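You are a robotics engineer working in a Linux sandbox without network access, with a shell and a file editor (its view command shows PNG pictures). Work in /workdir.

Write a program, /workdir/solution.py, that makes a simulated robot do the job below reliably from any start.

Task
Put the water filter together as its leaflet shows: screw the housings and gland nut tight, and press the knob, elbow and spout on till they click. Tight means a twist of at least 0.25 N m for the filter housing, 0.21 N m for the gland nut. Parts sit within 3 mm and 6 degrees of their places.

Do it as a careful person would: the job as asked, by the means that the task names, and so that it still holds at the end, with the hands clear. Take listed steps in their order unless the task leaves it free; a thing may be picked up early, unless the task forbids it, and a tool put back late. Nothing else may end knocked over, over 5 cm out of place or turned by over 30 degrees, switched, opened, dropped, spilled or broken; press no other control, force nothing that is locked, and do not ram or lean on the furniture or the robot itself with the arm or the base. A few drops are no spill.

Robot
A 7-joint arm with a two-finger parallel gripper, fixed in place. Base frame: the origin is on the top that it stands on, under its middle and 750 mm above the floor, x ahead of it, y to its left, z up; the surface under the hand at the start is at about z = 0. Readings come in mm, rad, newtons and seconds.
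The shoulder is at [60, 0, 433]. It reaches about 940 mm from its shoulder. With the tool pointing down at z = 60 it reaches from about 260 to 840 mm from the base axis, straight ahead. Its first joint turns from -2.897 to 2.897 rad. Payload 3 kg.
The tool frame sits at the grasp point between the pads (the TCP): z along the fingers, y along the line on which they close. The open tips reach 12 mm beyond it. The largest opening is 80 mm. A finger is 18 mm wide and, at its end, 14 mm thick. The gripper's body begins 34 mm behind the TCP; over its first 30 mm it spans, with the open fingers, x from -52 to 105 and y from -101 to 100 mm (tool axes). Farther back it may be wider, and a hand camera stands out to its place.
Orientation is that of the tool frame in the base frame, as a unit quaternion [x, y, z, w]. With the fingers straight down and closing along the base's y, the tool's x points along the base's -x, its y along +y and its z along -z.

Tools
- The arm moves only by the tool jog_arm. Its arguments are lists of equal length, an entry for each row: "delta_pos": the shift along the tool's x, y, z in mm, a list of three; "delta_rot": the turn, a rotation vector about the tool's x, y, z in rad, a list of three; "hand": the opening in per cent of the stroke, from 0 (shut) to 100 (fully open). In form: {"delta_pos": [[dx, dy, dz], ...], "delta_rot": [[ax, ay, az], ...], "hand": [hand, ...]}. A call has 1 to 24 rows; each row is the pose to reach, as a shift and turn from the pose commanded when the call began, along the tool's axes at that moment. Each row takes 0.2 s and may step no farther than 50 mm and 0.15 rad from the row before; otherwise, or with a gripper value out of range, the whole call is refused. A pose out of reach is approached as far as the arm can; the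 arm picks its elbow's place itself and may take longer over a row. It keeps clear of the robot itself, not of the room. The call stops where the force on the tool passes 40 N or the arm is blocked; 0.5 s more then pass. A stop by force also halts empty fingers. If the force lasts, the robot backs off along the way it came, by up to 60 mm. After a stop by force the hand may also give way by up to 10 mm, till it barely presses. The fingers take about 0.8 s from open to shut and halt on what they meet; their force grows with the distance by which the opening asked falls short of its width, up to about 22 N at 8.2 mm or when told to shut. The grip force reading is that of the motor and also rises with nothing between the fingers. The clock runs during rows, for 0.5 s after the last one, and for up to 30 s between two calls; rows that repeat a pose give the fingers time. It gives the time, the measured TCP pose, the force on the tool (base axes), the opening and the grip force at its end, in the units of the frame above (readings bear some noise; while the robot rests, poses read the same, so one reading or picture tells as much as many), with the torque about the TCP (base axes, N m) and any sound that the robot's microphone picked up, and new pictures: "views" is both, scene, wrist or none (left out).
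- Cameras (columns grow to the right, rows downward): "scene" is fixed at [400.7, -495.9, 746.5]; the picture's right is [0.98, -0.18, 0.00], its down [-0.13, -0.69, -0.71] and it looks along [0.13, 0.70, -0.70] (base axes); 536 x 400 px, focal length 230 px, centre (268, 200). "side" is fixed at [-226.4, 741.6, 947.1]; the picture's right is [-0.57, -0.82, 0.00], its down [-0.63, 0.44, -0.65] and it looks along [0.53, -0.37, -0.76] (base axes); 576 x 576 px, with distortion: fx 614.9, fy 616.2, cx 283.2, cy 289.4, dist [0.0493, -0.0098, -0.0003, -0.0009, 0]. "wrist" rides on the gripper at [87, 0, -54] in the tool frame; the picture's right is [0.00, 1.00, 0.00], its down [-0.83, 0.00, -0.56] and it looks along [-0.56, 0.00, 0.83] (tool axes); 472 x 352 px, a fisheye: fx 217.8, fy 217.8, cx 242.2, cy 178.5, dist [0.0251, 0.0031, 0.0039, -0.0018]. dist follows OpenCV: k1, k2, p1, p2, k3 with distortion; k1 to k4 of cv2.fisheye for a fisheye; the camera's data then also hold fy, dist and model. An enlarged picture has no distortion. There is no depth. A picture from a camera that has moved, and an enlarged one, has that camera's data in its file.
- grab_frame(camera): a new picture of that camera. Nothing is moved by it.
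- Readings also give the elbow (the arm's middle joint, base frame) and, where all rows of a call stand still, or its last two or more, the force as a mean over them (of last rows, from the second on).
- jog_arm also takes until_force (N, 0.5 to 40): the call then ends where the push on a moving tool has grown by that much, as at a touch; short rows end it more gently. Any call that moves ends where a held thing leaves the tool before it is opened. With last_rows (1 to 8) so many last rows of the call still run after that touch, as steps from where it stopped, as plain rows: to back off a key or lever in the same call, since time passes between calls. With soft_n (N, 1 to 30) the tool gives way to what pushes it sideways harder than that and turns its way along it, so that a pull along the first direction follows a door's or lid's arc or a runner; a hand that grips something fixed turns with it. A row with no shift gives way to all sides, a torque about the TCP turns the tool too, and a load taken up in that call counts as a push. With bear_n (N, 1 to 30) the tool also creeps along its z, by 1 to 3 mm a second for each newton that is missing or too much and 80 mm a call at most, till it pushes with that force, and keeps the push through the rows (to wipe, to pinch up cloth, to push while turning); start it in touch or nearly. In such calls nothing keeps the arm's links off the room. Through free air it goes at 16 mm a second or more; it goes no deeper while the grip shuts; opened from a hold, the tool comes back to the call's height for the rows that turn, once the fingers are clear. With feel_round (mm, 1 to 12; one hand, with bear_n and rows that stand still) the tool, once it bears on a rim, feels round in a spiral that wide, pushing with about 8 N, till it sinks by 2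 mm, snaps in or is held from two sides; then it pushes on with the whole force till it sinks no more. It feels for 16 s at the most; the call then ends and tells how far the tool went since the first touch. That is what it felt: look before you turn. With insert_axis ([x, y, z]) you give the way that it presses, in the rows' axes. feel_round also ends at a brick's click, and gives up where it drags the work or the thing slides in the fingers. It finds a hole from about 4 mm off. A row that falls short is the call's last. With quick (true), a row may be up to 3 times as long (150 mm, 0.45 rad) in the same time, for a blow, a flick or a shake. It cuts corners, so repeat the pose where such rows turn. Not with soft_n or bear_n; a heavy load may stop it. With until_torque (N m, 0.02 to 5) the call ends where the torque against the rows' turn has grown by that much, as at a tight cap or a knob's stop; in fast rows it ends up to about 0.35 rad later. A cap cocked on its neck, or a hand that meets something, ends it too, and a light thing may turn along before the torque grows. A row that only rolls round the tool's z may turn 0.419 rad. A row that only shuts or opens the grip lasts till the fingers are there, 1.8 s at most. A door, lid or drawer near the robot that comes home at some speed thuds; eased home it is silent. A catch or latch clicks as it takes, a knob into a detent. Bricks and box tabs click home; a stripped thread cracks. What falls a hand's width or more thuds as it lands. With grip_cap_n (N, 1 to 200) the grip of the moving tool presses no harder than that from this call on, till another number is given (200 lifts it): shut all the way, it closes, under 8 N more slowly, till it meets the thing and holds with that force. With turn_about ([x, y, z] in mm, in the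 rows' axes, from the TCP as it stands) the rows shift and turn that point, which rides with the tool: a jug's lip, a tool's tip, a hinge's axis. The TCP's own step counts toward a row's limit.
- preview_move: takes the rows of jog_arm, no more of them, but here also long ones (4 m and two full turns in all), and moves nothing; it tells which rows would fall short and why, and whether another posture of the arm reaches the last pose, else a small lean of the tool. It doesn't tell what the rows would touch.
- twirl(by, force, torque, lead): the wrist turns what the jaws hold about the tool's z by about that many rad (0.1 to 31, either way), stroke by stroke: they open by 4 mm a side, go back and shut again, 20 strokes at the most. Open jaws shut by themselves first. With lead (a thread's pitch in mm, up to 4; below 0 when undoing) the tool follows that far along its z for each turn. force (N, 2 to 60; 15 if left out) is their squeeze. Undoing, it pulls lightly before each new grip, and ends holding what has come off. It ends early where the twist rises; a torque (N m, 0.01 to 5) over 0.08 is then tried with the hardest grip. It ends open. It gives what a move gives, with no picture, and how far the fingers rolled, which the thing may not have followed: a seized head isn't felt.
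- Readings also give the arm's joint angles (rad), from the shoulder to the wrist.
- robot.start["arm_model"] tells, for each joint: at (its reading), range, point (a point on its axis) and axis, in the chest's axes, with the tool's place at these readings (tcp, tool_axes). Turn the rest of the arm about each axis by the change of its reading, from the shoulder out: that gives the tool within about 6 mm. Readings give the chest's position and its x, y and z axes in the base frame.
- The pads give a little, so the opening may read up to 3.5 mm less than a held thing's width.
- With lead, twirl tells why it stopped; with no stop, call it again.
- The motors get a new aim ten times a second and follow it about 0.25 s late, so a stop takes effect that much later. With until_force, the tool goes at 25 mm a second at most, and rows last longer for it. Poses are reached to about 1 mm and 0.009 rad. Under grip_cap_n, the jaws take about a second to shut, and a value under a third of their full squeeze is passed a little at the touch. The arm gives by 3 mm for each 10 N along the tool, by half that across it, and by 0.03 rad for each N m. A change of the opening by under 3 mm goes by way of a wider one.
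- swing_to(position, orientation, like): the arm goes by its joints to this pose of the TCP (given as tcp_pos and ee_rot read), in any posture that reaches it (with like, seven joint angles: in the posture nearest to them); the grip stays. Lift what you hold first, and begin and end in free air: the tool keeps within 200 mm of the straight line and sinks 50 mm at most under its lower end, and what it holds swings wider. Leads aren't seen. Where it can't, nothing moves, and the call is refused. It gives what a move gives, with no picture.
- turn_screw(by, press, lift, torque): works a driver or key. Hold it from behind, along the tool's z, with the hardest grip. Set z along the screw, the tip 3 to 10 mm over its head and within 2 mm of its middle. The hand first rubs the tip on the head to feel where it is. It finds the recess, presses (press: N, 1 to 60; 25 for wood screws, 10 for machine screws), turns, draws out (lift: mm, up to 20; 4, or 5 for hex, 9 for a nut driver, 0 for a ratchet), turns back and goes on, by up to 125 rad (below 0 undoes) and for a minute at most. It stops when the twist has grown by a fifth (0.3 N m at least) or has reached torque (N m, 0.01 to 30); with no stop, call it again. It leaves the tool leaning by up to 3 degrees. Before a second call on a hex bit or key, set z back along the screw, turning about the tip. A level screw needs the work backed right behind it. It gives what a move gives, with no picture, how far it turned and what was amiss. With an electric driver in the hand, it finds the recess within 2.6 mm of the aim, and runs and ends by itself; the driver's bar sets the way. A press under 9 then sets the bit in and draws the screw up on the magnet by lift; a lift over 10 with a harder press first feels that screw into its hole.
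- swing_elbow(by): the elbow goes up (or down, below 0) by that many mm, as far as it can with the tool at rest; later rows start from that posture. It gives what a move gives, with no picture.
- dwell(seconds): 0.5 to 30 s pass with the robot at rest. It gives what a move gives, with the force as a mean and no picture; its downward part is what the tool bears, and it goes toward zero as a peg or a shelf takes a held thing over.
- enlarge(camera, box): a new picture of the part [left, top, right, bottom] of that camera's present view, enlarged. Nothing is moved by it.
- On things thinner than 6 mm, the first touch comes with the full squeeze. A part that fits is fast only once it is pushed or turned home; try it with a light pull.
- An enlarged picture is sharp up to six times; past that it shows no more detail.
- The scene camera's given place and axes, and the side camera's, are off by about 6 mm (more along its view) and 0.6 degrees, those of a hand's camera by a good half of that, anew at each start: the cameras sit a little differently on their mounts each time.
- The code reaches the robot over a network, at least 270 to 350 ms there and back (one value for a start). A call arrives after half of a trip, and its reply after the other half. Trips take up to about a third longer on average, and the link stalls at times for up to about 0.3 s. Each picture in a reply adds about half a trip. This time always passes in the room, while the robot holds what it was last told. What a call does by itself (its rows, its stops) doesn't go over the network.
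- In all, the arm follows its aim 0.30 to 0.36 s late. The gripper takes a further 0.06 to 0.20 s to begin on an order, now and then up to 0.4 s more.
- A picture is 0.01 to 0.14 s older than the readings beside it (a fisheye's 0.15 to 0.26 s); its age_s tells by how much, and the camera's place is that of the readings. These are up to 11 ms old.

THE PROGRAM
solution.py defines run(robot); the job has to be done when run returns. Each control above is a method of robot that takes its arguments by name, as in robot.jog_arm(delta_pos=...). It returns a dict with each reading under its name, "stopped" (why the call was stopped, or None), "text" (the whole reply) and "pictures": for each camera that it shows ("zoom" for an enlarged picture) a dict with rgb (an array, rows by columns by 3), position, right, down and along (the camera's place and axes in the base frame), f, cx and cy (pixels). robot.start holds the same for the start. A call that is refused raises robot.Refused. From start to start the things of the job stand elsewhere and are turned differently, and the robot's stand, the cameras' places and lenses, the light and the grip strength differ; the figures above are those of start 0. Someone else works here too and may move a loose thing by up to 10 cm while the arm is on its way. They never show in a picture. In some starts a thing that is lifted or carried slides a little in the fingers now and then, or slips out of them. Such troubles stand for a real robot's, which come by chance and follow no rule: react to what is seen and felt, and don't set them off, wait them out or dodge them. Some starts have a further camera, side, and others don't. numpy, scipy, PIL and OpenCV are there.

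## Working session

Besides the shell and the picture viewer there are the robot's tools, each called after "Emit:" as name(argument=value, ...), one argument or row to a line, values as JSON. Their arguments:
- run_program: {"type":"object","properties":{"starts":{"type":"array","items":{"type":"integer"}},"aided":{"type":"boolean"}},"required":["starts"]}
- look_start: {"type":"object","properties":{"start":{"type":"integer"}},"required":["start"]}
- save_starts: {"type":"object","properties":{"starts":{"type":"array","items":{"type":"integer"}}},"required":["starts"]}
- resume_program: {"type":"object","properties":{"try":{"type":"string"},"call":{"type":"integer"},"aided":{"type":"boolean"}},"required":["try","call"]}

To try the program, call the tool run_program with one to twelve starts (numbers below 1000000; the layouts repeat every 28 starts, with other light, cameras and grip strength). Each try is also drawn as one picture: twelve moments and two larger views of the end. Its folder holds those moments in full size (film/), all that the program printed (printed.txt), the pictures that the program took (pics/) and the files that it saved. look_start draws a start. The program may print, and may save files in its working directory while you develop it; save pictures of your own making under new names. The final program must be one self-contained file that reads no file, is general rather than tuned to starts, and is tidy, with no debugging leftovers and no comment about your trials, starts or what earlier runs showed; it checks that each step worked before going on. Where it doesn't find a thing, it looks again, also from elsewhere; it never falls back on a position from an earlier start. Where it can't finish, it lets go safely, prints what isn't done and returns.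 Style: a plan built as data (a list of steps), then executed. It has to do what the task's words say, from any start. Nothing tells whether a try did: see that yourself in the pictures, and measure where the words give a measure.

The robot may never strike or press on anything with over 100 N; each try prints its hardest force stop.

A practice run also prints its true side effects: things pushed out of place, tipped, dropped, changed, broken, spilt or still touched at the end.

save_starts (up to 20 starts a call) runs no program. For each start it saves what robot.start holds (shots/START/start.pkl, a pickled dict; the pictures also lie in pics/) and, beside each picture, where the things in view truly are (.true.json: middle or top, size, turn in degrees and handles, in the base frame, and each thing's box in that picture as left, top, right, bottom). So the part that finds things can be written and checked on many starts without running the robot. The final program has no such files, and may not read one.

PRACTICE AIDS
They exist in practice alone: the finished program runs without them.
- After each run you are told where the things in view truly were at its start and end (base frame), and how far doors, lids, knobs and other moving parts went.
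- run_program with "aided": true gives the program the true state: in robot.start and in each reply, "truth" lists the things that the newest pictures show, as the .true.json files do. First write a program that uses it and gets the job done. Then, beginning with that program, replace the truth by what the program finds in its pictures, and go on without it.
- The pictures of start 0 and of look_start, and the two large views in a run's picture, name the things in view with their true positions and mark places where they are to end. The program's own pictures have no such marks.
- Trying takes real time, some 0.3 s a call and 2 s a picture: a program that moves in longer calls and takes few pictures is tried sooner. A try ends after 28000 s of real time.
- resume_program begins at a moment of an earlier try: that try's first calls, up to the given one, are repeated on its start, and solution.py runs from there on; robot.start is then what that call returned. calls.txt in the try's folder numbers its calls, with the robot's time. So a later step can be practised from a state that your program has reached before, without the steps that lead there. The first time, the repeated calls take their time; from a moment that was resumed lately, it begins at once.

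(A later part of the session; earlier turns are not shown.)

```bash
cd /workdir && cat src/25_outline.py src/45_vision.py src/47_room.py
```

```text
# ---------------------------------------------------------------- how things look

# Bounds on brightness, red over green and blue over green, as logarithms, against white.
COLOURS = {
    "blue": ((-9, -9, 0.2), (9, -0.14, 9)),
    "red": ((-9, 0.42, -0.36), (9, 9, 9)),
    "brass": ((-9, -9, -9), (9, 0.6, -0.46)),
    "orange": ((-9, 0.22, -0.65), (9, 0.7, -0.17)),
    "brown": ((-9, 0.14, -0.4), (9, 0.36, -0.08)),
    "wood": ((-9, 0, -0.5), (9, 0.36, -0.11)),
    "grey": ((-9, -0.12, -0.13), (9, 0.1, 0.14)),
    "chrome": ((-9, -0.5, -0.13), (9, 0.1, 0.6)),
    "pale": ((-0.85, -0.1, -0.19), (9, 0.12, 0.1)),
    "black": ((-9, -0.12, -0.2), (-0.9, 0.14, 0.12)),
    None: ((9, 9, 9), (9, 9, 9)),
}


def likeness(tones, bounds):
    """How well tones (..., 3) keep within a colour's bounds (..., 2, 3), from 0 to 1."""
    inside = np.minimum(tones - bounds[..., 0, :], bounds[..., 1, :] - tones) / np.float32((0.3, 0.08, 0.08))
    return np.clip(np.minimum(np.minimum(inside[..., 0], inside[..., 1]), inside[..., 2]) + 0.5, 0, 1)


def edge_samples(solid):
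    """Rows of (point, direction, normals of the two faces, signed radius of a rounded edge), in the solid's frame."""
    def spread(half, pitch):
        count = int(np.clip(2 * half / pitch, 1, 24))
        return ((np.arange(count) + 0.5) / count * 2 - 1) * half

    if not solid.round:
        axes, half = np.eye(3), solid.half - solid.bevel
        return [(axes[i] * t + half * (a * axes[i - 1] + b * axes[i - 2]), axes[i], a * axes[i - 1], b * axes[i - 2], radius)
                for i in range(3) for a in (-1, 1) for b in (-1, 1) for t in spread(half[i], 16)
                for radius in {-solid.bevel, solid.bevel}]
    radius, _, half = solid.half
    rims = [(radius * n + end * half * Z, np.cross(Z, n), n, end * min(half / 4, 1) * Z, 0)
            for end in ((-1, 1) if half > 0.1 else (1,)) for n in spin(spread(math.pi, min(4 / radius, 0.39))) @ X if solid.rims]
    return rims + [(z * Z, Z, 0 * Z, 0 * Z, side * radius) for z in spread(half, 3 + radius / 5) for side in (-1, 1) if half > 1.5]


class Outline:
    """Samples of the edges that a set of solids can show."""

    def __init__(self, solids):
        self.solids = solids
        rows = [(apply(solid.pose, point), *(solid.pose[:3, :3] @ v for v in vectors), radius,
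                 0.45 * np.median(solid.half), COLOURS[solid.colour], solid.colour is not None)
                for solid in solids for point, *vectors, radius in edge_samples(solid)]
        (self.points, self.directions, self.first, self.second, self.flank,
         self.inset, self.bounds, self.coloured) = (np.array(column) for column in zip(*rows))

    def seen_from(self, eye):
        """For eyes (..., 3): the samples, the outward normals square to the line of sight,
        which samples face the eye, and which of them border on the background."""
        sight = eye[..., None, :] - self.points
        across = sight - (sight * self.directions).sum(-1, keepdims=True) * self.directions
        near = np.minimum(np.abs(self.flank) / np.linalg.norm(across, axis=-1), 1)[..., None]
        aside = np.sign(self.flank)[:, None] * np.sqrt(1 - near ** 2)
        flank = near * unit(across) + aside * np.cross(self.directions, unit(across))
        points = self.points + np.abs(self.flank)[:, None] * flank
        normals = unit(np.cross(self.directions, eye[..., None, :] - points))
        rounded = self.flank != 0
        towards = np.where(rounded[:, None], flank, sight)
        first, second = (towards * self.first).sum(-1) >= 0, (towards * self.second).sum(-1) >= 0
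        outward = np.where(rounded[:, None], flank, self.first + self.second)
        normals *= np.sign((normals * outward).sum(-1, keepdims=True))
        facing = np.where(rounded, first & second & (near[..., 0] < 1), first | second)
        return points, normals, facing, rounded | (first != second)


# ---------------------------------------------------------------- finding things in pictures

@dataclass
class Lens:
    """What all pictures of the hand camera share: its place on the tool and the tone of white."""
    mount: np.ndarray
    white: np.ndarray


class View:
    """An enlarged picture of the hand camera."""

    def __init__(self, picture, lens, gap):
        self.rgb, self.f, self.centre = picture["rgb"], picture["f"], np.array([picture["cx"], picture["cy"]]) - 0.5
        given = shift(picture["position"])
        given[:3, :3] = Rotation.from_matrix(np.transpose([picture["right"], picture["down"], picture["along"]])).as_matrix()
        self.lens, self.tool = lens, given @ inverse(CAMERA)
        self.hand = [solid.moved(self.tool) for solid in hand_solids(gap)]
        self.develop()

    def develop(self):
        """Work out the tones: brightness, red over green and blue over green, as logarithms."""
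        red, green, blue = cv2.split(np.log(cv2.GaussianBlur(self.rgb / self.lens.white, (0, 0), 0.8) + 8))
        brightness = (red + green + blue) / 3
        self.tones = cv2.merge([brightness - np.float32(np.percentile(brightness[::4, ::4], 75)), red - green, blue - green])

    @property
    def pose(self):
        return self.tool @ self.lens.mount

    @property
    def eye(self):
        return self.pose[:3, 3]

    def project(self, points):
        """The pixels of points, and how many mm a pixel spans there."""
        pose = self.pose
        local = (points - pose[:3, 3]) @ pose[:3, :3]
        depth = np.maximum(local[..., 2], 1e-3)
        return local[..., :2] / depth[..., None] * self.f + self.centre, depth / self.f

    def meets(self, ray, heights):
        """Where a line of sight comes down to each of the heights."""
        return self.eye + ray * ((heights - self.eye[2]) / min(ray[2], -0.1))[..., None]

    def shows(self, points, margin=3):
        pixels = self.project(points)[0]
        return ((pixels > margin) & (pixels < np.array(self.tones.shape[1::-1]) - 1 - margin)).all(-1)

    def read(self, points):
        """The tones at points (..., n, 3)."""
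        pixels = self.project(points)[0].astype(np.float32)
        tones = cv2.remap(self.tones, pixels.reshape(-1, *pixels.shape[-2:]), None, cv2.INTER_LINEAR,
                          borderMode=cv2.BORDER_REPLICATE)
        return tones.reshape(points.shape)

    def spots(self, mark):
        """Spots like the mark, as (strength, how well the surroundings suit, direction)."""
        small, around = (likeness(self.tones[::2, ::2], np.float32(COLOURS[name])) for name in (mark.colour, mark.around))
        size = mark.radius * self.f * max(-self.pose[2, 2], 0.5) / self.eye[2] / 2
        for contour in cv2.findContours(np.uint8(small > 0.3), cv2.RETR_LIST, cv2.CHAIN_APPROX_SIMPLE)[0]:
            if 0 < cv2.contourArea(contour, True) < 8 * size ** 2:
                cv2.drawContours(small, [contour], 0, 1.0, -1)
        contrast = cv2.GaussianBlur(small, (0, 0), 0.6 * size) - cv2.GaussianBlur(small, (0, 0), 1.7 * size)
        peaks = (contrast > 0.06) & (contrast == cv2.dilate(contrast, np.ones((int(size) * 2 + 1,) * 2)))
        around = np.minimum(0.5 + cv2.blur(around, (int(size) * 4 + 15,) * 2), 1)
        return [(contrast[v, u], around[v, u], self.pose[:3, :3] @ [*((np.array([u, v]) * 2 - self.centre) / self.f), 1])
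                for v, u in np.argwhere(peaks)]

    def samples(self, outline, poses):
        """An outline at poses (..., 4, 4), in the room's frame."""
        points, normals, facing, border = outline.seen_from(apply(inverse(poses), self.eye))
        return apply(poses, points), normals @ np.swapaxes(poses[..., :3, :3], -1, -2), facing, border

    def colour_match(self, outline, points, normals, border, depth):
        """For each sample: has the picture the right colour inside of it, and another one outside?"""
        inset = normals * np.minimum(outline.inset, depth)[:, None]
        inner, outer = (likeness(self.read(points + side * inset), outline.bounds) for side in (-1, 1))
        return inner - 0.5 * outer * border

    def visible(self, outline, pose, others):
        points, _, facing, _ = self.samples(outline, pose)
        if not (facing & self.shows(points)).any():
            return facing & False
        own = hidden(apply(inverse(pose), points), apply(inverse(pose), self.eye), outline.solids)
        covered = hidden(points + 3 * unit(self.eye - points), self.eye, others + self.hand, -1.0)
        return facing & self.shows(points) & ~own & ~covered

    def edges(self, points, normals, reach):
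        """For each sample the strongest edge near it: how far out along the normal, how strong, and a pixel's size."""
        pixel = self.project(points)[1]
        step, marks = np.maximum(reach / 10, 0.6 * pixel), np.arange(-14, 15)
        tones = self.read(points[:, None] + (step[:, None] * marks)[..., None] * normals[:, None]) * (0.4, 1, 1)
        slope = np.linalg.norm(tones[:, 4:] - tones[:, :-4] + 2 * (tones[:, 3:-1] - tones[:, 1:-3]), axis=-1) / 2
        peak = (slope[:, 1:-1] >= slope[:, :-2]) & (slope[:, 1:-1] >= slope[:, 2:])
        nearness = np.exp(-(step[:, None] * marks[3:-3] / np.maximum(reach, 2 * pixel[:, None])) ** 2)
        best = np.argmax(peak * np.sqrt(slope[:, 1:-1]) * nearness, axis=1)
        before, at, after = (slope[np.arange(len(best)), best + k] for k in range(3))
        finer = np.clip(0.5 * (before - after) / np.minimum(before - 2 * at + after, -1e-6), -1, 1)
        return (marks[3:-3][best] + finer) * step, at, pixel


def rough_scores(kind, poses, views):
    """How well the colours in the pictures suit the thing at each of the poses."""
    outline, total, count = kind.outline, np.zeros(len(poses)), 8.0
    for view in views:
        points, normals, facing, border = view.samples(outline, poses)
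        counted, shown = facing & outline.coloured, view.shows(points)
        total += (view.colour_match(outline, points, normals, border, 8) * counted * shown).sum(-1)
        count += (counted * np.where(shown, 1, 0.25)).sum(-1)
    return total / count


def score(kind, pose, views, others):
    """How well edges and colours bear out the pose, from 0 to 1."""
    outline = kind.outline
    edged, matched = [np.zeros(len(outline.points) // 16 + 3)], [np.zeros(outline.coloured.sum() // 20 + 2)]
    for view in views:
        seen = view.visible(outline, pose, others)
        if seen.any():
            points, normals, _, border = view.samples(outline, pose)
            offset, strength, pixel = view.edges(points[seen], normals[seen], 1.5)
            edged.append(np.minimum(strength / 0.12, 1) * np.exp(-(offset / np.hypot(0.9, 1.2 * pixel)) ** 2))
            matched.append(view.colour_match(outline, points, normals, border, 2.5)[seen & outline.coloured])
    return math.sqrt(np.concatenate(edged).mean() * max(np.concatenate(matched).mean(), 0))


ON_THE_LEVEL = (50, 50, 1e-3, 1e-5, 1e-5, 1)
ANY_WAY = (50, 50, 10, 0.4, 0.4, 1)
KNOWN_MOUNT = (1e-3,) * 3 + (1e-6,) * 3


def fit(kind, pose, views, others, slack=ON_THE_LEVEL, reach=6.0, axes=np.eye(4), mount_slack=KNOWN_MOUNT):
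    """Move a pose till the outline lies on the pictures' edges. `slack` tells how far it may shift
    along and turn about the `axes`; with `mount_slack` the camera's mount is set right as well."""
    seen = [(view, view.visible(kind.outline, pose, others)) for view in views]
    seen = [(view, mask) for view, mask in seen if mask.sum() > 4]
    prior, moved, R = np.diag(1 / np.square([*slack, *mount_slack])), np.zeros(12), axes[:3, :3]
    for span in np.geomspace(reach, 1.0, 6) if seen else ():
        middle, rows = apply(pose, kind.middle), []
        for view, mask in seen:
            points, normals = (column[mask] for column in view.samples(kind.outline, pose)[:2])
            offset, strength, pixel = view.edges(points, normals, span)
            camera = view.pose[:3, :3]
            rows.append(np.column_stack([
                normals @ R, np.cross(points - middle, normals) @ R, -normals @ camera,
                -np.cross(points - view.eye, normals) @ camera, offset, np.minimum(strength / 0.15, 1), pixel]))
        rows = np.concatenate(rows)
        J, (offset, strength, pixel), step = rows[:, :12], rows[:, 12:].T, np.zeros(12)
        for spread in (1.0, 0.6, 0.4):
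            outlier = (offset - J @ step) / np.hypot(spread * span, 0.7 * pixel)
            weight = strength / (1 + outlier ** 2) ** 2 / (0.6 ** 2 + (2 * pixel) ** 2)
            step = np.linalg.solve(J.T * weight @ J + prior, J.T * weight @ offset - prior @ moved)
        moved += step
        pose = shift(R @ step[:3]) @ about(middle, turn(R @ step[3:6])) @ pose
        views[0].lens.mount = views[0].lens.mount @ shift(step[6:9]) @ turn(step[9:])
    return pose


def sightings(mark, height, views, others, within):
    """The clearest spots like the mark that no other thing accounts for, as (view, direction, weight)."""
    spots = [(*spot, view) for view in views for spot in view.spots(mark)]
    found, places = [], []
    for _, weight, ray, view in sorted(spots, key=lambda spot: -spot[0] * spot[1] ** 2):
        place, above = view.meets(ray, np.array([height, height + 10]))
        if len(found) < 24 and within(place) and all(np.linalg.norm(place - other) > 0.4 * mark.radius for other in places):
            places.append(place)
            if not hidden(above, view.eye, others + view.hand, -2.0):
                found.append((view, ray, weight))
    return found


def guesses(kind, views, others, floors, within):
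    """Rough poses of the thing, best first."""
    found, centres, radii = [], kind.balls[:, :3], kind.balls[:, 3]
    for mark in kind.marks:
        offsets, rests = apply(kind.rests, mark.points).reshape(-1, 3), np.repeat(kind.rests, len(mark.points), axis=0)
        for view, ray, weight in sightings(mark, offsets[:, 2].max(), views, others, within):
            place = view.meets(ray, np.array(offsets[:, 2].mean()))
            levels = {solid.pose[2, 3] + solid.half[2] for solid in floors if solid.distance(place * (1, 1, 0)) < 40}
            poses = np.concatenate([shift(view.meets(ray, offsets[:, 2] + level) - offsets) @ rests for level in levels])
            poses = poses[np.abs(clearance(apply(poses, centres), radii, floors) + 2) < 6]
            if len(poses):
                showing = [view] + [other for other in views if other is not view and other.shows(place, 10)]
                poses = poses[np.argsort(-rough_scores(kind, poses, showing[:2]))[:3]]
                poses = (shift(NUDGES * min(0.3 * mark.radius, 4))[:, None] @ poses).reshape(-1, 4, 4)
                scores = rough_scores(kind, poses, showing)
                found.append((weight * scores.max(), poses[scores.argmax()]))
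    distinct = []
    for _, pose in sorted(found, key=lambda pair: -pair[0]):
        if all(np.linalg.norm(apply(pose, kind.middle) - apply(other, kind.middle)) > 12 for other in distinct):
            distinct.append(pose)
    return distinct


NUDGES = np.array([(x, y, 0) for x in (-1, 0, 1) for y in (-1, 0, 1)])


# ---------------------------------------------------------------- what is where

REACH = 900.0
LIKELY, SURE = 0.42, 0.55


class Room:
    """The things of the job, each with the pose at which it was last seen."""

    def __init__(self, parts):
        self.base, self.board, self.leaflet = Thing("filter base", BASE), Thing("board", BOARD), Thing("leaflet", LEAFLET)
        self.parts = parts
        self.things = [self.base, self.board, self.leaflet] + parts
        self.spots = []       # places on the table at which parts have stood
        self.decoys = []      # (kind, place) of what looked like a part from afar but was none

    def move(self, thing, pose):
        for part in self.parts:
            if part.on is thing:
                part.pose = pose @ inverse(thing.pose) @ part.pose
        thing.pose = pose

    def solids(self, *without):
        return [solid for thing in self.things if thing not in without for solid in thing.solids()]

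    def in_sight(self, *without):
        """The solids that can hide something."""
        return STAND + self.solids(*without)

    def obstacles(self, *without):
        return [TABLE, WALL.moved(self.base.pose)] + self.solids(*without)

    def floors(self, thing):
        """The solids that the thing may rest on."""
        return [TABLE] + (self.base.solids() + self.board.solids() if thing in self.parts else [])

    def in_reach(self, point):
        behind = self.base.pose is not None and WALL.moved(self.base.pose).distance(point) < 20
        return np.linalg.norm((point - SHOULDER)[:2]) < REACH and not behind

    def settle(self, thing, pose, views):
        """The best fit near a pose, as (score, pose); a part may also be tilted or on another level."""
        others = self.in_sight(thing)
        fits = [fit(thing.kind, pose, views, others)]
        if thing in self.parts:
            fits.append(fit(thing.kind, fit(thing.kind, fits[0], views, others, ANY_WAY), views, others, ANY_WAY, 3))
        scores = [score(thing.kind, pose, views, others) - 0.04 * k for k, pose in enumerate(fits)]
        return max(scores), fits[np.argmax(scores)]

    def free(self, thing, pose):
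        """Whether the place is neither another part's nor a decoy's."""
        middle = apply(pose, thing.kind.middle)
        rivals = [solid for other in self.parts if other is not thing for solid in other.solids()]
        return thing not in self.parts or (all(solid.distance(middle) > 0 for solid in rivals) and all(
            np.linalg.norm(middle - place) > 25 for kind, place in self.decoys if kind is thing.kind))

    def search(self, thing, views, within=None):
        """Put the thing at its most likely place in the pictures; tells whether there is one."""
        def best(poses):
            fits = [self.settle(thing, pose, views) for pose in [pose for pose in poses if self.free(thing, pose)][:8]]
            return max((pair for pair in fits if pair[0] > LIKELY and self.free(thing, pair[1])),
                       key=lambda pair: pair[0], default=None)

        holders = [] if self.board.pose is None else [self.board.pose @ pose for pose in HOLDERS.get(thing.kind, [])]
        found = best(holders) or best([thing.pose] * (thing.pose is not None) + guesses(
            thing.kind, views, self.in_sight(thing), self.floors(thing), within or self.in_reach))
        thing.score = found[0] if found else 0.0
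        if found:
            self.move(thing, found[1])
        return bool(found)

    def search_leaflet(self, views):
        places = shift([(u, v, 0) for u in range(-240, 241, 15) for v in range(200, 370, 12)])
        poses = (self.base.pose @ places[:, None] @ turn(Z, np.arange(-16, 17, 4) * DEG)).reshape(-1, 4, 4)
        views = [view for view in views if view.shows(apply(self.base.pose, (0, 220, 60)), -60)] or views
        scores = np.concatenate([rough_scores(LEAFLET, some, views) for some in np.array_split(poses, 24)])
        self.leaflet.pose = fit(LEAFLET, fit(LEAFLET, poses[scores.argmax()], views, STAND, reach=14), views, STAND)

    def white(self, views):
        """The colour of the base's top."""
        points = apply(self.base.pose, [(u, v, BASE_TOP) for u in range(-170, 171, 20) for v in (-42, 42)])
        tones = [view.read(points[None])[0, view.shows(points) & ~hidden(points, view.eye, STAND + view.hand)] for view in views]
        _, red, blue = np.median(np.concatenate(tones), axis=0)
        return views[0].lens.white * np.exp(np.float32((red, 0, blue)) * 1.05)
```

```bash
cd /workdir && cat src/50_planner.py src/60_scout.py src/70_grips.py
```

```text
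# ---------------------------------------------------------------- planning postures and ways

@dataclass
class Station:
    """A short path of the tool, from where it works out to free air, with joints for each pose."""
    index: int
    poses: np.ndarray
    joints: np.ndarray
    cost: float


def posture_cost(q, solids, balls):
    """How cramped each posture is; infinite where it may not be taken."""
    cost = np.full(len(q), np.inf)
    valid = joint_room(q) > 0.03
    if valid.any():
        q = q[valid]
        room, own = arm_gaps(q, solids, balls)
        tight = (6 * np.exp(-(room - 12) / 12) + 6 * np.exp(-(own - 7) / 10) + 4 * np.exp(-joint_room(q) / 0.12)
                 + 3 * np.exp(-(q[:, 3] - 0.6) / 0.2) + q[:, 2] ** 2 * (0.8 + 2 * np.exp(-np.abs(q[:, 1]) / 0.15)))
        cost[valid] = np.where((room > 12) & (own > 7), tight, np.inf)
    return cost


def hand_cost(poses, solids, gap):
    """How cramped the hand is at each pose; infinite where it would touch."""
    balls, body = hand_balls(gap), len(HAND_BALLS)
    centres, solids = apply(poses, balls[:, :3]), solids + STAND[:2]
    back = gaps(centres[:, :body], balls[:body, 3], solids)
    tips = gaps(centres[:, body:], balls[body:, 3], solids)
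    cost = (8 * np.exp(-(back - 3) / 5) + 3 * np.exp(-tips / 3)).sum(-1)
    return np.where((back.min(-1) > 3) & (tips.min(-1) > 0.3), cost, np.inf)


def stations(paths, solids, gap, extra=0.0, most=160):
    """The best ways for the arm to run any of the paths (n, k, 4, 4), cheapest first."""
    cost = hand_cost(paths.reshape(-1, 4, 4), solids, gap).reshape(paths.shape[:2]).max(-1) + extra
    free = np.flatnonzero(np.isfinite(cost))
    if not len(free):
        return []
    balls = hand_balls(gap)[::3]
    q, index = postures(paths[free, 0], int(np.clip(900 // len(free), 24, 120)))
    index = free[index]
    track, worst = q[:, None], posture_cost(q, solids, balls)
    for k in range(1, paths.shape[1] + 1):
        total = worst + cost[index]
        keep = np.argsort(total)[:min(np.isfinite(total).sum(), 4 * most if k < paths.shape[1] else most)]
        track, worst, index = track[keep], worst[keep], index[keep]
        if k < paths.shape[1] and len(keep):
            track = np.concatenate([track, follow(track[:, -1], paths[index, k])[:, None]], 1)
            worst = np.maximum(worst, posture_cost(track[:, -1], solids, balls))
    return [Station(i, paths[i], joints, c + cost[i]) for i, joints, c in zip(index, track, worst)]


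def travel(a, b):
    """A measure of the way between postures."""
    return np.linalg.norm(a - b, axis=-1)


def route(start, goal, solids, balls, rng):
    """Postures to pass through from start to goal, along straight lines of the joints; None if there are none."""
    def slack(q):
        hand = clearance(apply(link_frames(q)[:, 7], balls[:, :3]), balls[:, 3], solids + STAND[:2])
        return np.stack([hand, *arm_gaps(q, solids, balls)], -1)

    ends = np.array([start, goal])
    given = slack(ends) - 1.5

    def clear(q):
        grown = given + 30 * travel(q[:, None], ends)[..., None]
        return (slack(q) > np.minimum(grown.min(1), (28, 32, 16))).all(-1)

    def joined(a, b):
        q = np.linspace(a, b, int(travel(a, b) / 0.03) + 9)[1:]
        return clear(q[4::8]).all() and clear(q).all()

    if joined(start, goal):
        return [goal]
    for spread in (0.35, 0.7, 1.2):
        share = np.clip(rng.uniform(-0.3, 1.3, (700, 1)), 0, 1)
        q = start + share * (goal - start) + rng.normal(0, spread, (700, 7)) * rng.uniform(0.2, 1, (700, 1))
        q = np.clip(q, LOW + 0.1, HIGH - 0.1)
        nodes = np.concatenate([ends, q[clear(q)][:160]])
        toll = 0.3 + np.maximum(link_frames(nodes)[:, 7, 2, 3] - 250, 0) / 250
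        rest = 1.6 * travel(nodes, goal)
        queue, parent, tests = [(0.0, 0.0, 0, 0)], {}, 0
        while queue and tests < 500:
            _, spent, node, before = heapq.heappop(queue)
            tests += node not in parent
            if node in parent or (node and not joined(nodes[before], nodes[node])):
                continue
            parent[node] = before
            if node == 1:
                way = [1]
                while parent[way[0]]:
                    way.insert(0, parent[way[0]])
                return list(nodes[way])
            for other, cost in enumerate(spent + travel(nodes, nodes[node]) + toll):
                heapq.heappush(queue, (cost + rest[other], cost, other, node))
    return None


def legs(start, goal):
    """Split a line of the joints into legs along which the tool keeps near its chord."""
    tool = link_frames(np.linspace(start, goal, 9))[:, 7, :3, 3]
    bow = np.linalg.norm(tool - np.linspace(tool[0], tool[-1], 9), axis=-1).max()
    if bow < 110 and tool[:, 2].min() > min(tool[0, 2], tool[-1, 2]) - 30:
        return [goal]
    middle = (start + goal) / 2
    return legs(start, middle) + legs(middle, goal)


def rows_along(start, way):
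    """Tool poses, close enough to be rows, along the joint lines from start through the way."""
    q = np.concatenate([np.linspace(a, b, 40) for a, b in zip([start, *way], way)])
    poses = link_frames(q)[:, 7]
    steps = np.maximum(apart(poses[:-1], poses[1:], 250) / 30, np.abs(np.diff(q, axis=0)).max(-1) / 0.13)
    done = np.concatenate([[0], np.cumsum(steps)])
    marks = np.linspace(0, done[-1], int(done[-1]) + 2)[1:]
    return link_frames(np.stack([np.interp(marks, done, column) for column in q.T], -1))[:, 7]


def tracked(start, poses):
    """The joints that the arm takes when it is jogged through the poses from the joints `start`."""
    track = [np.atleast_2d(start)]
    for pose in poses:
        track.append(follow(track[-1], pose))
    return np.concatenate(track[1:])


def carrying(start, station, solids, balls, rng):
    """Rows that take a held part to a station, and their cost with the postures that they lead to."""
    way = route(start, station.joints[-1], solids, balls, rng)
    if way is None:
        return None, np.inf
    rows = rows_along(start, way)
    track = tracked(start, np.concatenate([rows, station.poses[::-1]]))
    cost = posture_cost(track, solids, balls[::3])
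    planned = posture_cost(station.joints, solids, balls[::3]).max()
    return rows, station.cost - planned + cost[len(rows):].max() + 0.5 * cost[:len(rows)].max() + 0.05 * len(rows)


# ---------------------------------------------------------------- getting about and looking

LOOKOUTS = [(-0.55, 0, elbow, 0, wrist, -math.pi) for elbow, wrist in ((2.585, 0.68), (2.55, 0.62), (2.62, 0.75))]
BEARINGS = (-134 * DEG, 100 * DEG)
CLUTTER = box((-2000, 2000), (-2000, 2000), (0, 140))      # where things not yet found may stand
MOUNT_SLACK = (4, 4, 8, 0.008, 0.008, 0.008)


class Scout:
    """Moves the empty hand about and keeps the room's model true to the pictures."""

    def __init__(self, arm, room):
        self.arm, self.room = arm, room
        self.lens = Lens(CAMERA.copy(), np.ones(3, np.float32))
        self.fisheye = arm.robot.start["pictures"]["wrist"]
        self.rng = np.random.default_rng(0)

    def shoot(self, offset, half):
        """An enlarged picture of a square of the hand camera's view, `offset` pixels off its axis."""
        size = np.array(self.fisheye["rgb"].shape[1::-1])
        u, v = np.clip(np.add(offset, (self.fisheye["cx"], self.fisheye["cy"])), half, size - half)
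        reply = self.arm.robot.enlarge(camera="wrist", box=[round(a) for a in (u - half, v - half, u + half, v + half)])
        self.arm.listen(reply)
        return View(reply["pictures"]["zoom"], self.lens, self.arm.gap)

    def look(self, point, radius):
        """An enlarged picture of what is within `radius` of a point."""
        local, f = apply(inverse(self.arm.pose @ self.lens.mount), point), self.fisheye["f"]
        half = np.clip(f * math.atan2(radius, np.linalg.norm(local)), 40, 100)
        return self.shoot(f * between(local, Z) * unit(local[:2]), int(half))

    def swing(self, way):
        for joints in way:
            for leg in legs(self.arm.joints, joints):
                if not self.arm.swing(leg):
                    raise Trouble("the arm was stopped on its way")

    def go(self, joints, extra=()):
        """Take the empty hand to a posture, round the things in the room."""
        way = route(self.arm.joints, joints, self.room.obstacles() + list(extra), hand_balls(self.arm.opening), self.rng)
        if way is None:
            raise Trouble("there is no clear way for the arm")
        self.swing(way)

    def visit(self, point, distance, spins=np.arange(8) * 45):
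        """Aim the camera at a point from above, with the hand over anything that may stand around."""
        tilts = turn(headings(8)[:, :3, 0], np.array([[12], [30]]) * DEG).reshape(-1, 1, 4, 4)
        poses = shift(point) @ tilts @ turn(Z, np.array(spins) * DEG) @ shift(0, 0, distance) @ DOWN @ inverse(CAMERA)
        found = stations(poses.reshape(-1, 1, 4, 4), self.room.obstacles() + [CLUTTER], self.arm.opening)
        if found:
            self.go(min(found, key=lambda station: station.cost + travel(station.joints[0], self.arm.joints)).joints[0], [CLUTTER])
            self.arm.jog([self.arm.aim])
        return bool(found)

    def survey(self, number):
        """Pictures of everything in reach, taken on a sweep of the first joint."""
        bearings = np.linspace(*BEARINGS, 10 + number % 2)[::1 if self.arm.joints[0] < np.mean(BEARINGS) else -1]
        postures = [np.array([bearing, *LOOKOUTS[number % 3]]) for bearing in bearings]
        raised = np.array([np.clip(self.arm.joints[0], *BEARINGS), *postures[0][1:]])
        if self.room.base.pose is None:
            self.arm.line(shift(0, 0, max(460 - self.arm.pose[2, 3], 0)) @ self.arm.pose, 45)
            self.swing([raised])
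        else:
            self.go(raised, [CLUTTER])
        views = []
        for joints in postures:
            self.swing([joints])
            views += [self.shoot((0, -78), 100), self.shoot((0, 8), 84)]
        return views

    def calibrate(self, views):
        """Learn the camera's white and its true place on the hand from the base, seen from several sides."""
        room, base = self.room, self.room.base
        self.lens.white = room.white(views)
        for view in views:
            view.develop()
        room.search_leaflet(views)
        close, start = [], heading(self.arm.pose[:3, 1]) / DEG
        for spin_by, along, distance in ((0, -110, 250), (90, 110, 330), (180, -110, 330), (270, 110, 250)):
            point = apply(base.pose, (along, 0, BASE_TOP))
            if self.visit(point, distance, start + spin_by + np.array([-25, 0, 25])):
                close.append(self.look(point, 115))
        for reach, some in ((12, close), (6, close), (4, close + views)):
            base.pose = fit(BASE, base.pose, some or views, STAND, reach=reach, mount_slack=MOUNT_SLACK)
        base.score = score(BASE, base.pose, close or views, STAND)

    def take_stock(self):
        """Find the base, then the board and the parts."""
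        room = self.room
        for number in range(3):
            views = self.survey(number)
            if room.base.score < SURE and room.search(room.base, views):
                self.calibrate(views)
            if room.base.score < SURE:
                room.base.pose, self.lens.mount = None, CAMERA.copy()
                continue
            if all([room.search(thing, views) for thing in [room.board] + room.parts if thing.pose is None]):
                break
        if room.base.pose is None:
            raise Trouble("the filter base is nowhere to be seen")
        room.spots = [part.middle * (1, 1, 0) for part in room.parts if part.pose is not None and abs(part.pose[2, 3]) < 3]

    def confirm(self, thing, views):
        """Set a thing's pose right from close pictures; tells whether the last of them shows it there."""
        pose = self.room.settle(thing, thing.pose, views)[1]
        thing.score = score(thing.kind, pose, views[-1:], self.room.in_sight(thing))
        if thing.score > LIKELY:
            self.room.move(thing, pose)
        return thing.score > LIKELY

    def look_around(self, thing):
        """Search for a thing near its last place, from two sides."""
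        place, views, start = thing.middle * (1, 1, 0), [], heading(self.arm.pose[:3, 1]) / DEG
        for spins in (np.arange(-45, 46, 45), np.arange(90, 271, 45)):
            if self.visit(place, 360, start + spins):
                views.append(self.look(place, 200))
        return self.room.search(thing, views, lambda point: np.linalg.norm((point - place)[:2]) < 230)

    def find(self, thing):
        """Make sure of a thing whose place is in doubt: look around where it was, then everywhere."""
        for number in range(1, 5):
            if thing.score > SURE or (thing.pose is not None and self.look_around(thing)):
                return
            if thing.pose is not None and number > 1:
                self.room.decoys.append((thing.kind, thing.middle))
            if not self.room.search(thing, self.survey(number)):
                thing.pose = None if thing in self.room.parts else thing.pose
        raise Trouble(f"the {thing.name} is nowhere to be seen")


# ---------------------------------------------------------------- choosing grips

ROOM_TO_OPEN = 13.0       # by how much the fingers open wider than the part
LIFT = 75.0


@dataclass
class Seat:
    """Where a part goes on the base or the board. Heights are counted from its final place there."""
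    on: str
    pose: np.ndarray
    entry: float          # the height at which it may first touch
    let_go: float = 0.0   # the height at which the fingers leave it


@dataclass
class Goal:
    """The poses that would do for a part in the hand, what each costs later on, and the seat that they are for."""
    poses: np.ndarray
    seat: Seat
    extra: np.ndarray = 0.0

    @property
    def rise(self):
        return max(self.seat.entry - self.seat.let_go + 14, 60)


@dataclass
class Choice:
    cost: float
    hold: Hold
    pose: np.ndarray      # the part's pose, spun about its axis to suit the hold
    station: Station


def up(height, pose):
    return shift(np.multiply.outer(height, Z)) @ pose


def ways_out(tools, rise):
    """For tool poses (n, 4, 4): paths upward, square to the line on which the fingers close."""
    closing = tools[:, :3, 1]
    return shift(unit(Z - closing[:, 2:] * closing)[:, None] * np.linspace(0, rise, 4)[:, None]) @ tools[:, None]


def workable(tools, rise, solids, width, extra=0.0):
    """The stations for those tool poses that point down and close nearly level."""
    slope = np.abs(tools[:, 2, 1])
    extra = extra + np.where((slope < 0.6) & (tools[:, 2, 2] < -0.35), 15 * slope, np.inf)
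    return stations(ways_out(tools, rise), solids, width + ROOM_TO_OPEN, extra)


def choose(part, goal, solids, joints):
    """The best way to take the part up with a hold that also suits the goal; None if there is none."""
    best, poses = None, part.pose @ part.kind.spins
    for hold in part.kind.holds:
        if best and best.cost < hold.cost + 9:
            break
        picks = workable(poses @ hold.tool, LIFT, solids, hold.width)
        places = picks and workable(goal.poses @ hold.tool, goal.rise, solids, hold.width, goal.extra)
        if places:
            above, there = (np.array([station.joints[-1] for station in some]) for some in (picks, places))
            onward = (np.array([station.cost for station in places]) + travel(above[:, None], there)).min(-1)
            costs = hold.cost + np.array([station.cost for station in picks]) + onward + 0.4 * travel(above, joints)
            if not best or costs.min() < best.cost:
                station = picks[costs.argmin()]
                best = Choice(costs.min(), hold, poses[station.index], station)
    return best


def onward_costs(part, rests, goal, solids):
    """For each pose at which the part could be set down: what it costs to take it from there to the goal."""
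    costs = np.full(len(rests), np.inf)
    for hold in part.kind.holds:
        if costs.min() < hold.cost + 6:
            break
        places = workable(goal.poses @ hold.tool, goal.rise, solids, hold.width)
        for station in places and workable(rests @ hold.tool, LIFT, solids, hold.width):
            costs[station.index] = min(costs[station.index], hold.cost + station.cost + places[0].cost)
    return costs


def choose_strokes(thread, pose, solids, joints):
    """The hold, the station and the angle of the strokes that turn a part best; None if there are none."""
    best = (np.inf, None)
    for span in thread.spans:
        for hold in thread.holds:
            if best[0] > hold.cost + 9 / span + 2:
                tools = pose @ headings(72)[:, None] @ turn(Z, np.linspace(0, span, 7)) @ hold.tool
                paths = np.concatenate([tools, ways_out(tools[:, -1], LIFT)[:, 1:]], 1)
                for station in stations(paths, solids, hold.width + 9, most=40):
                    cost = hold.cost + 9 / span + station.cost + 0.4 * travel(station.joints[-1], joints)
                    best = min(best, (cost, (hold, station, span)), key=lambda pair: pair[0])
    return best[1]
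```

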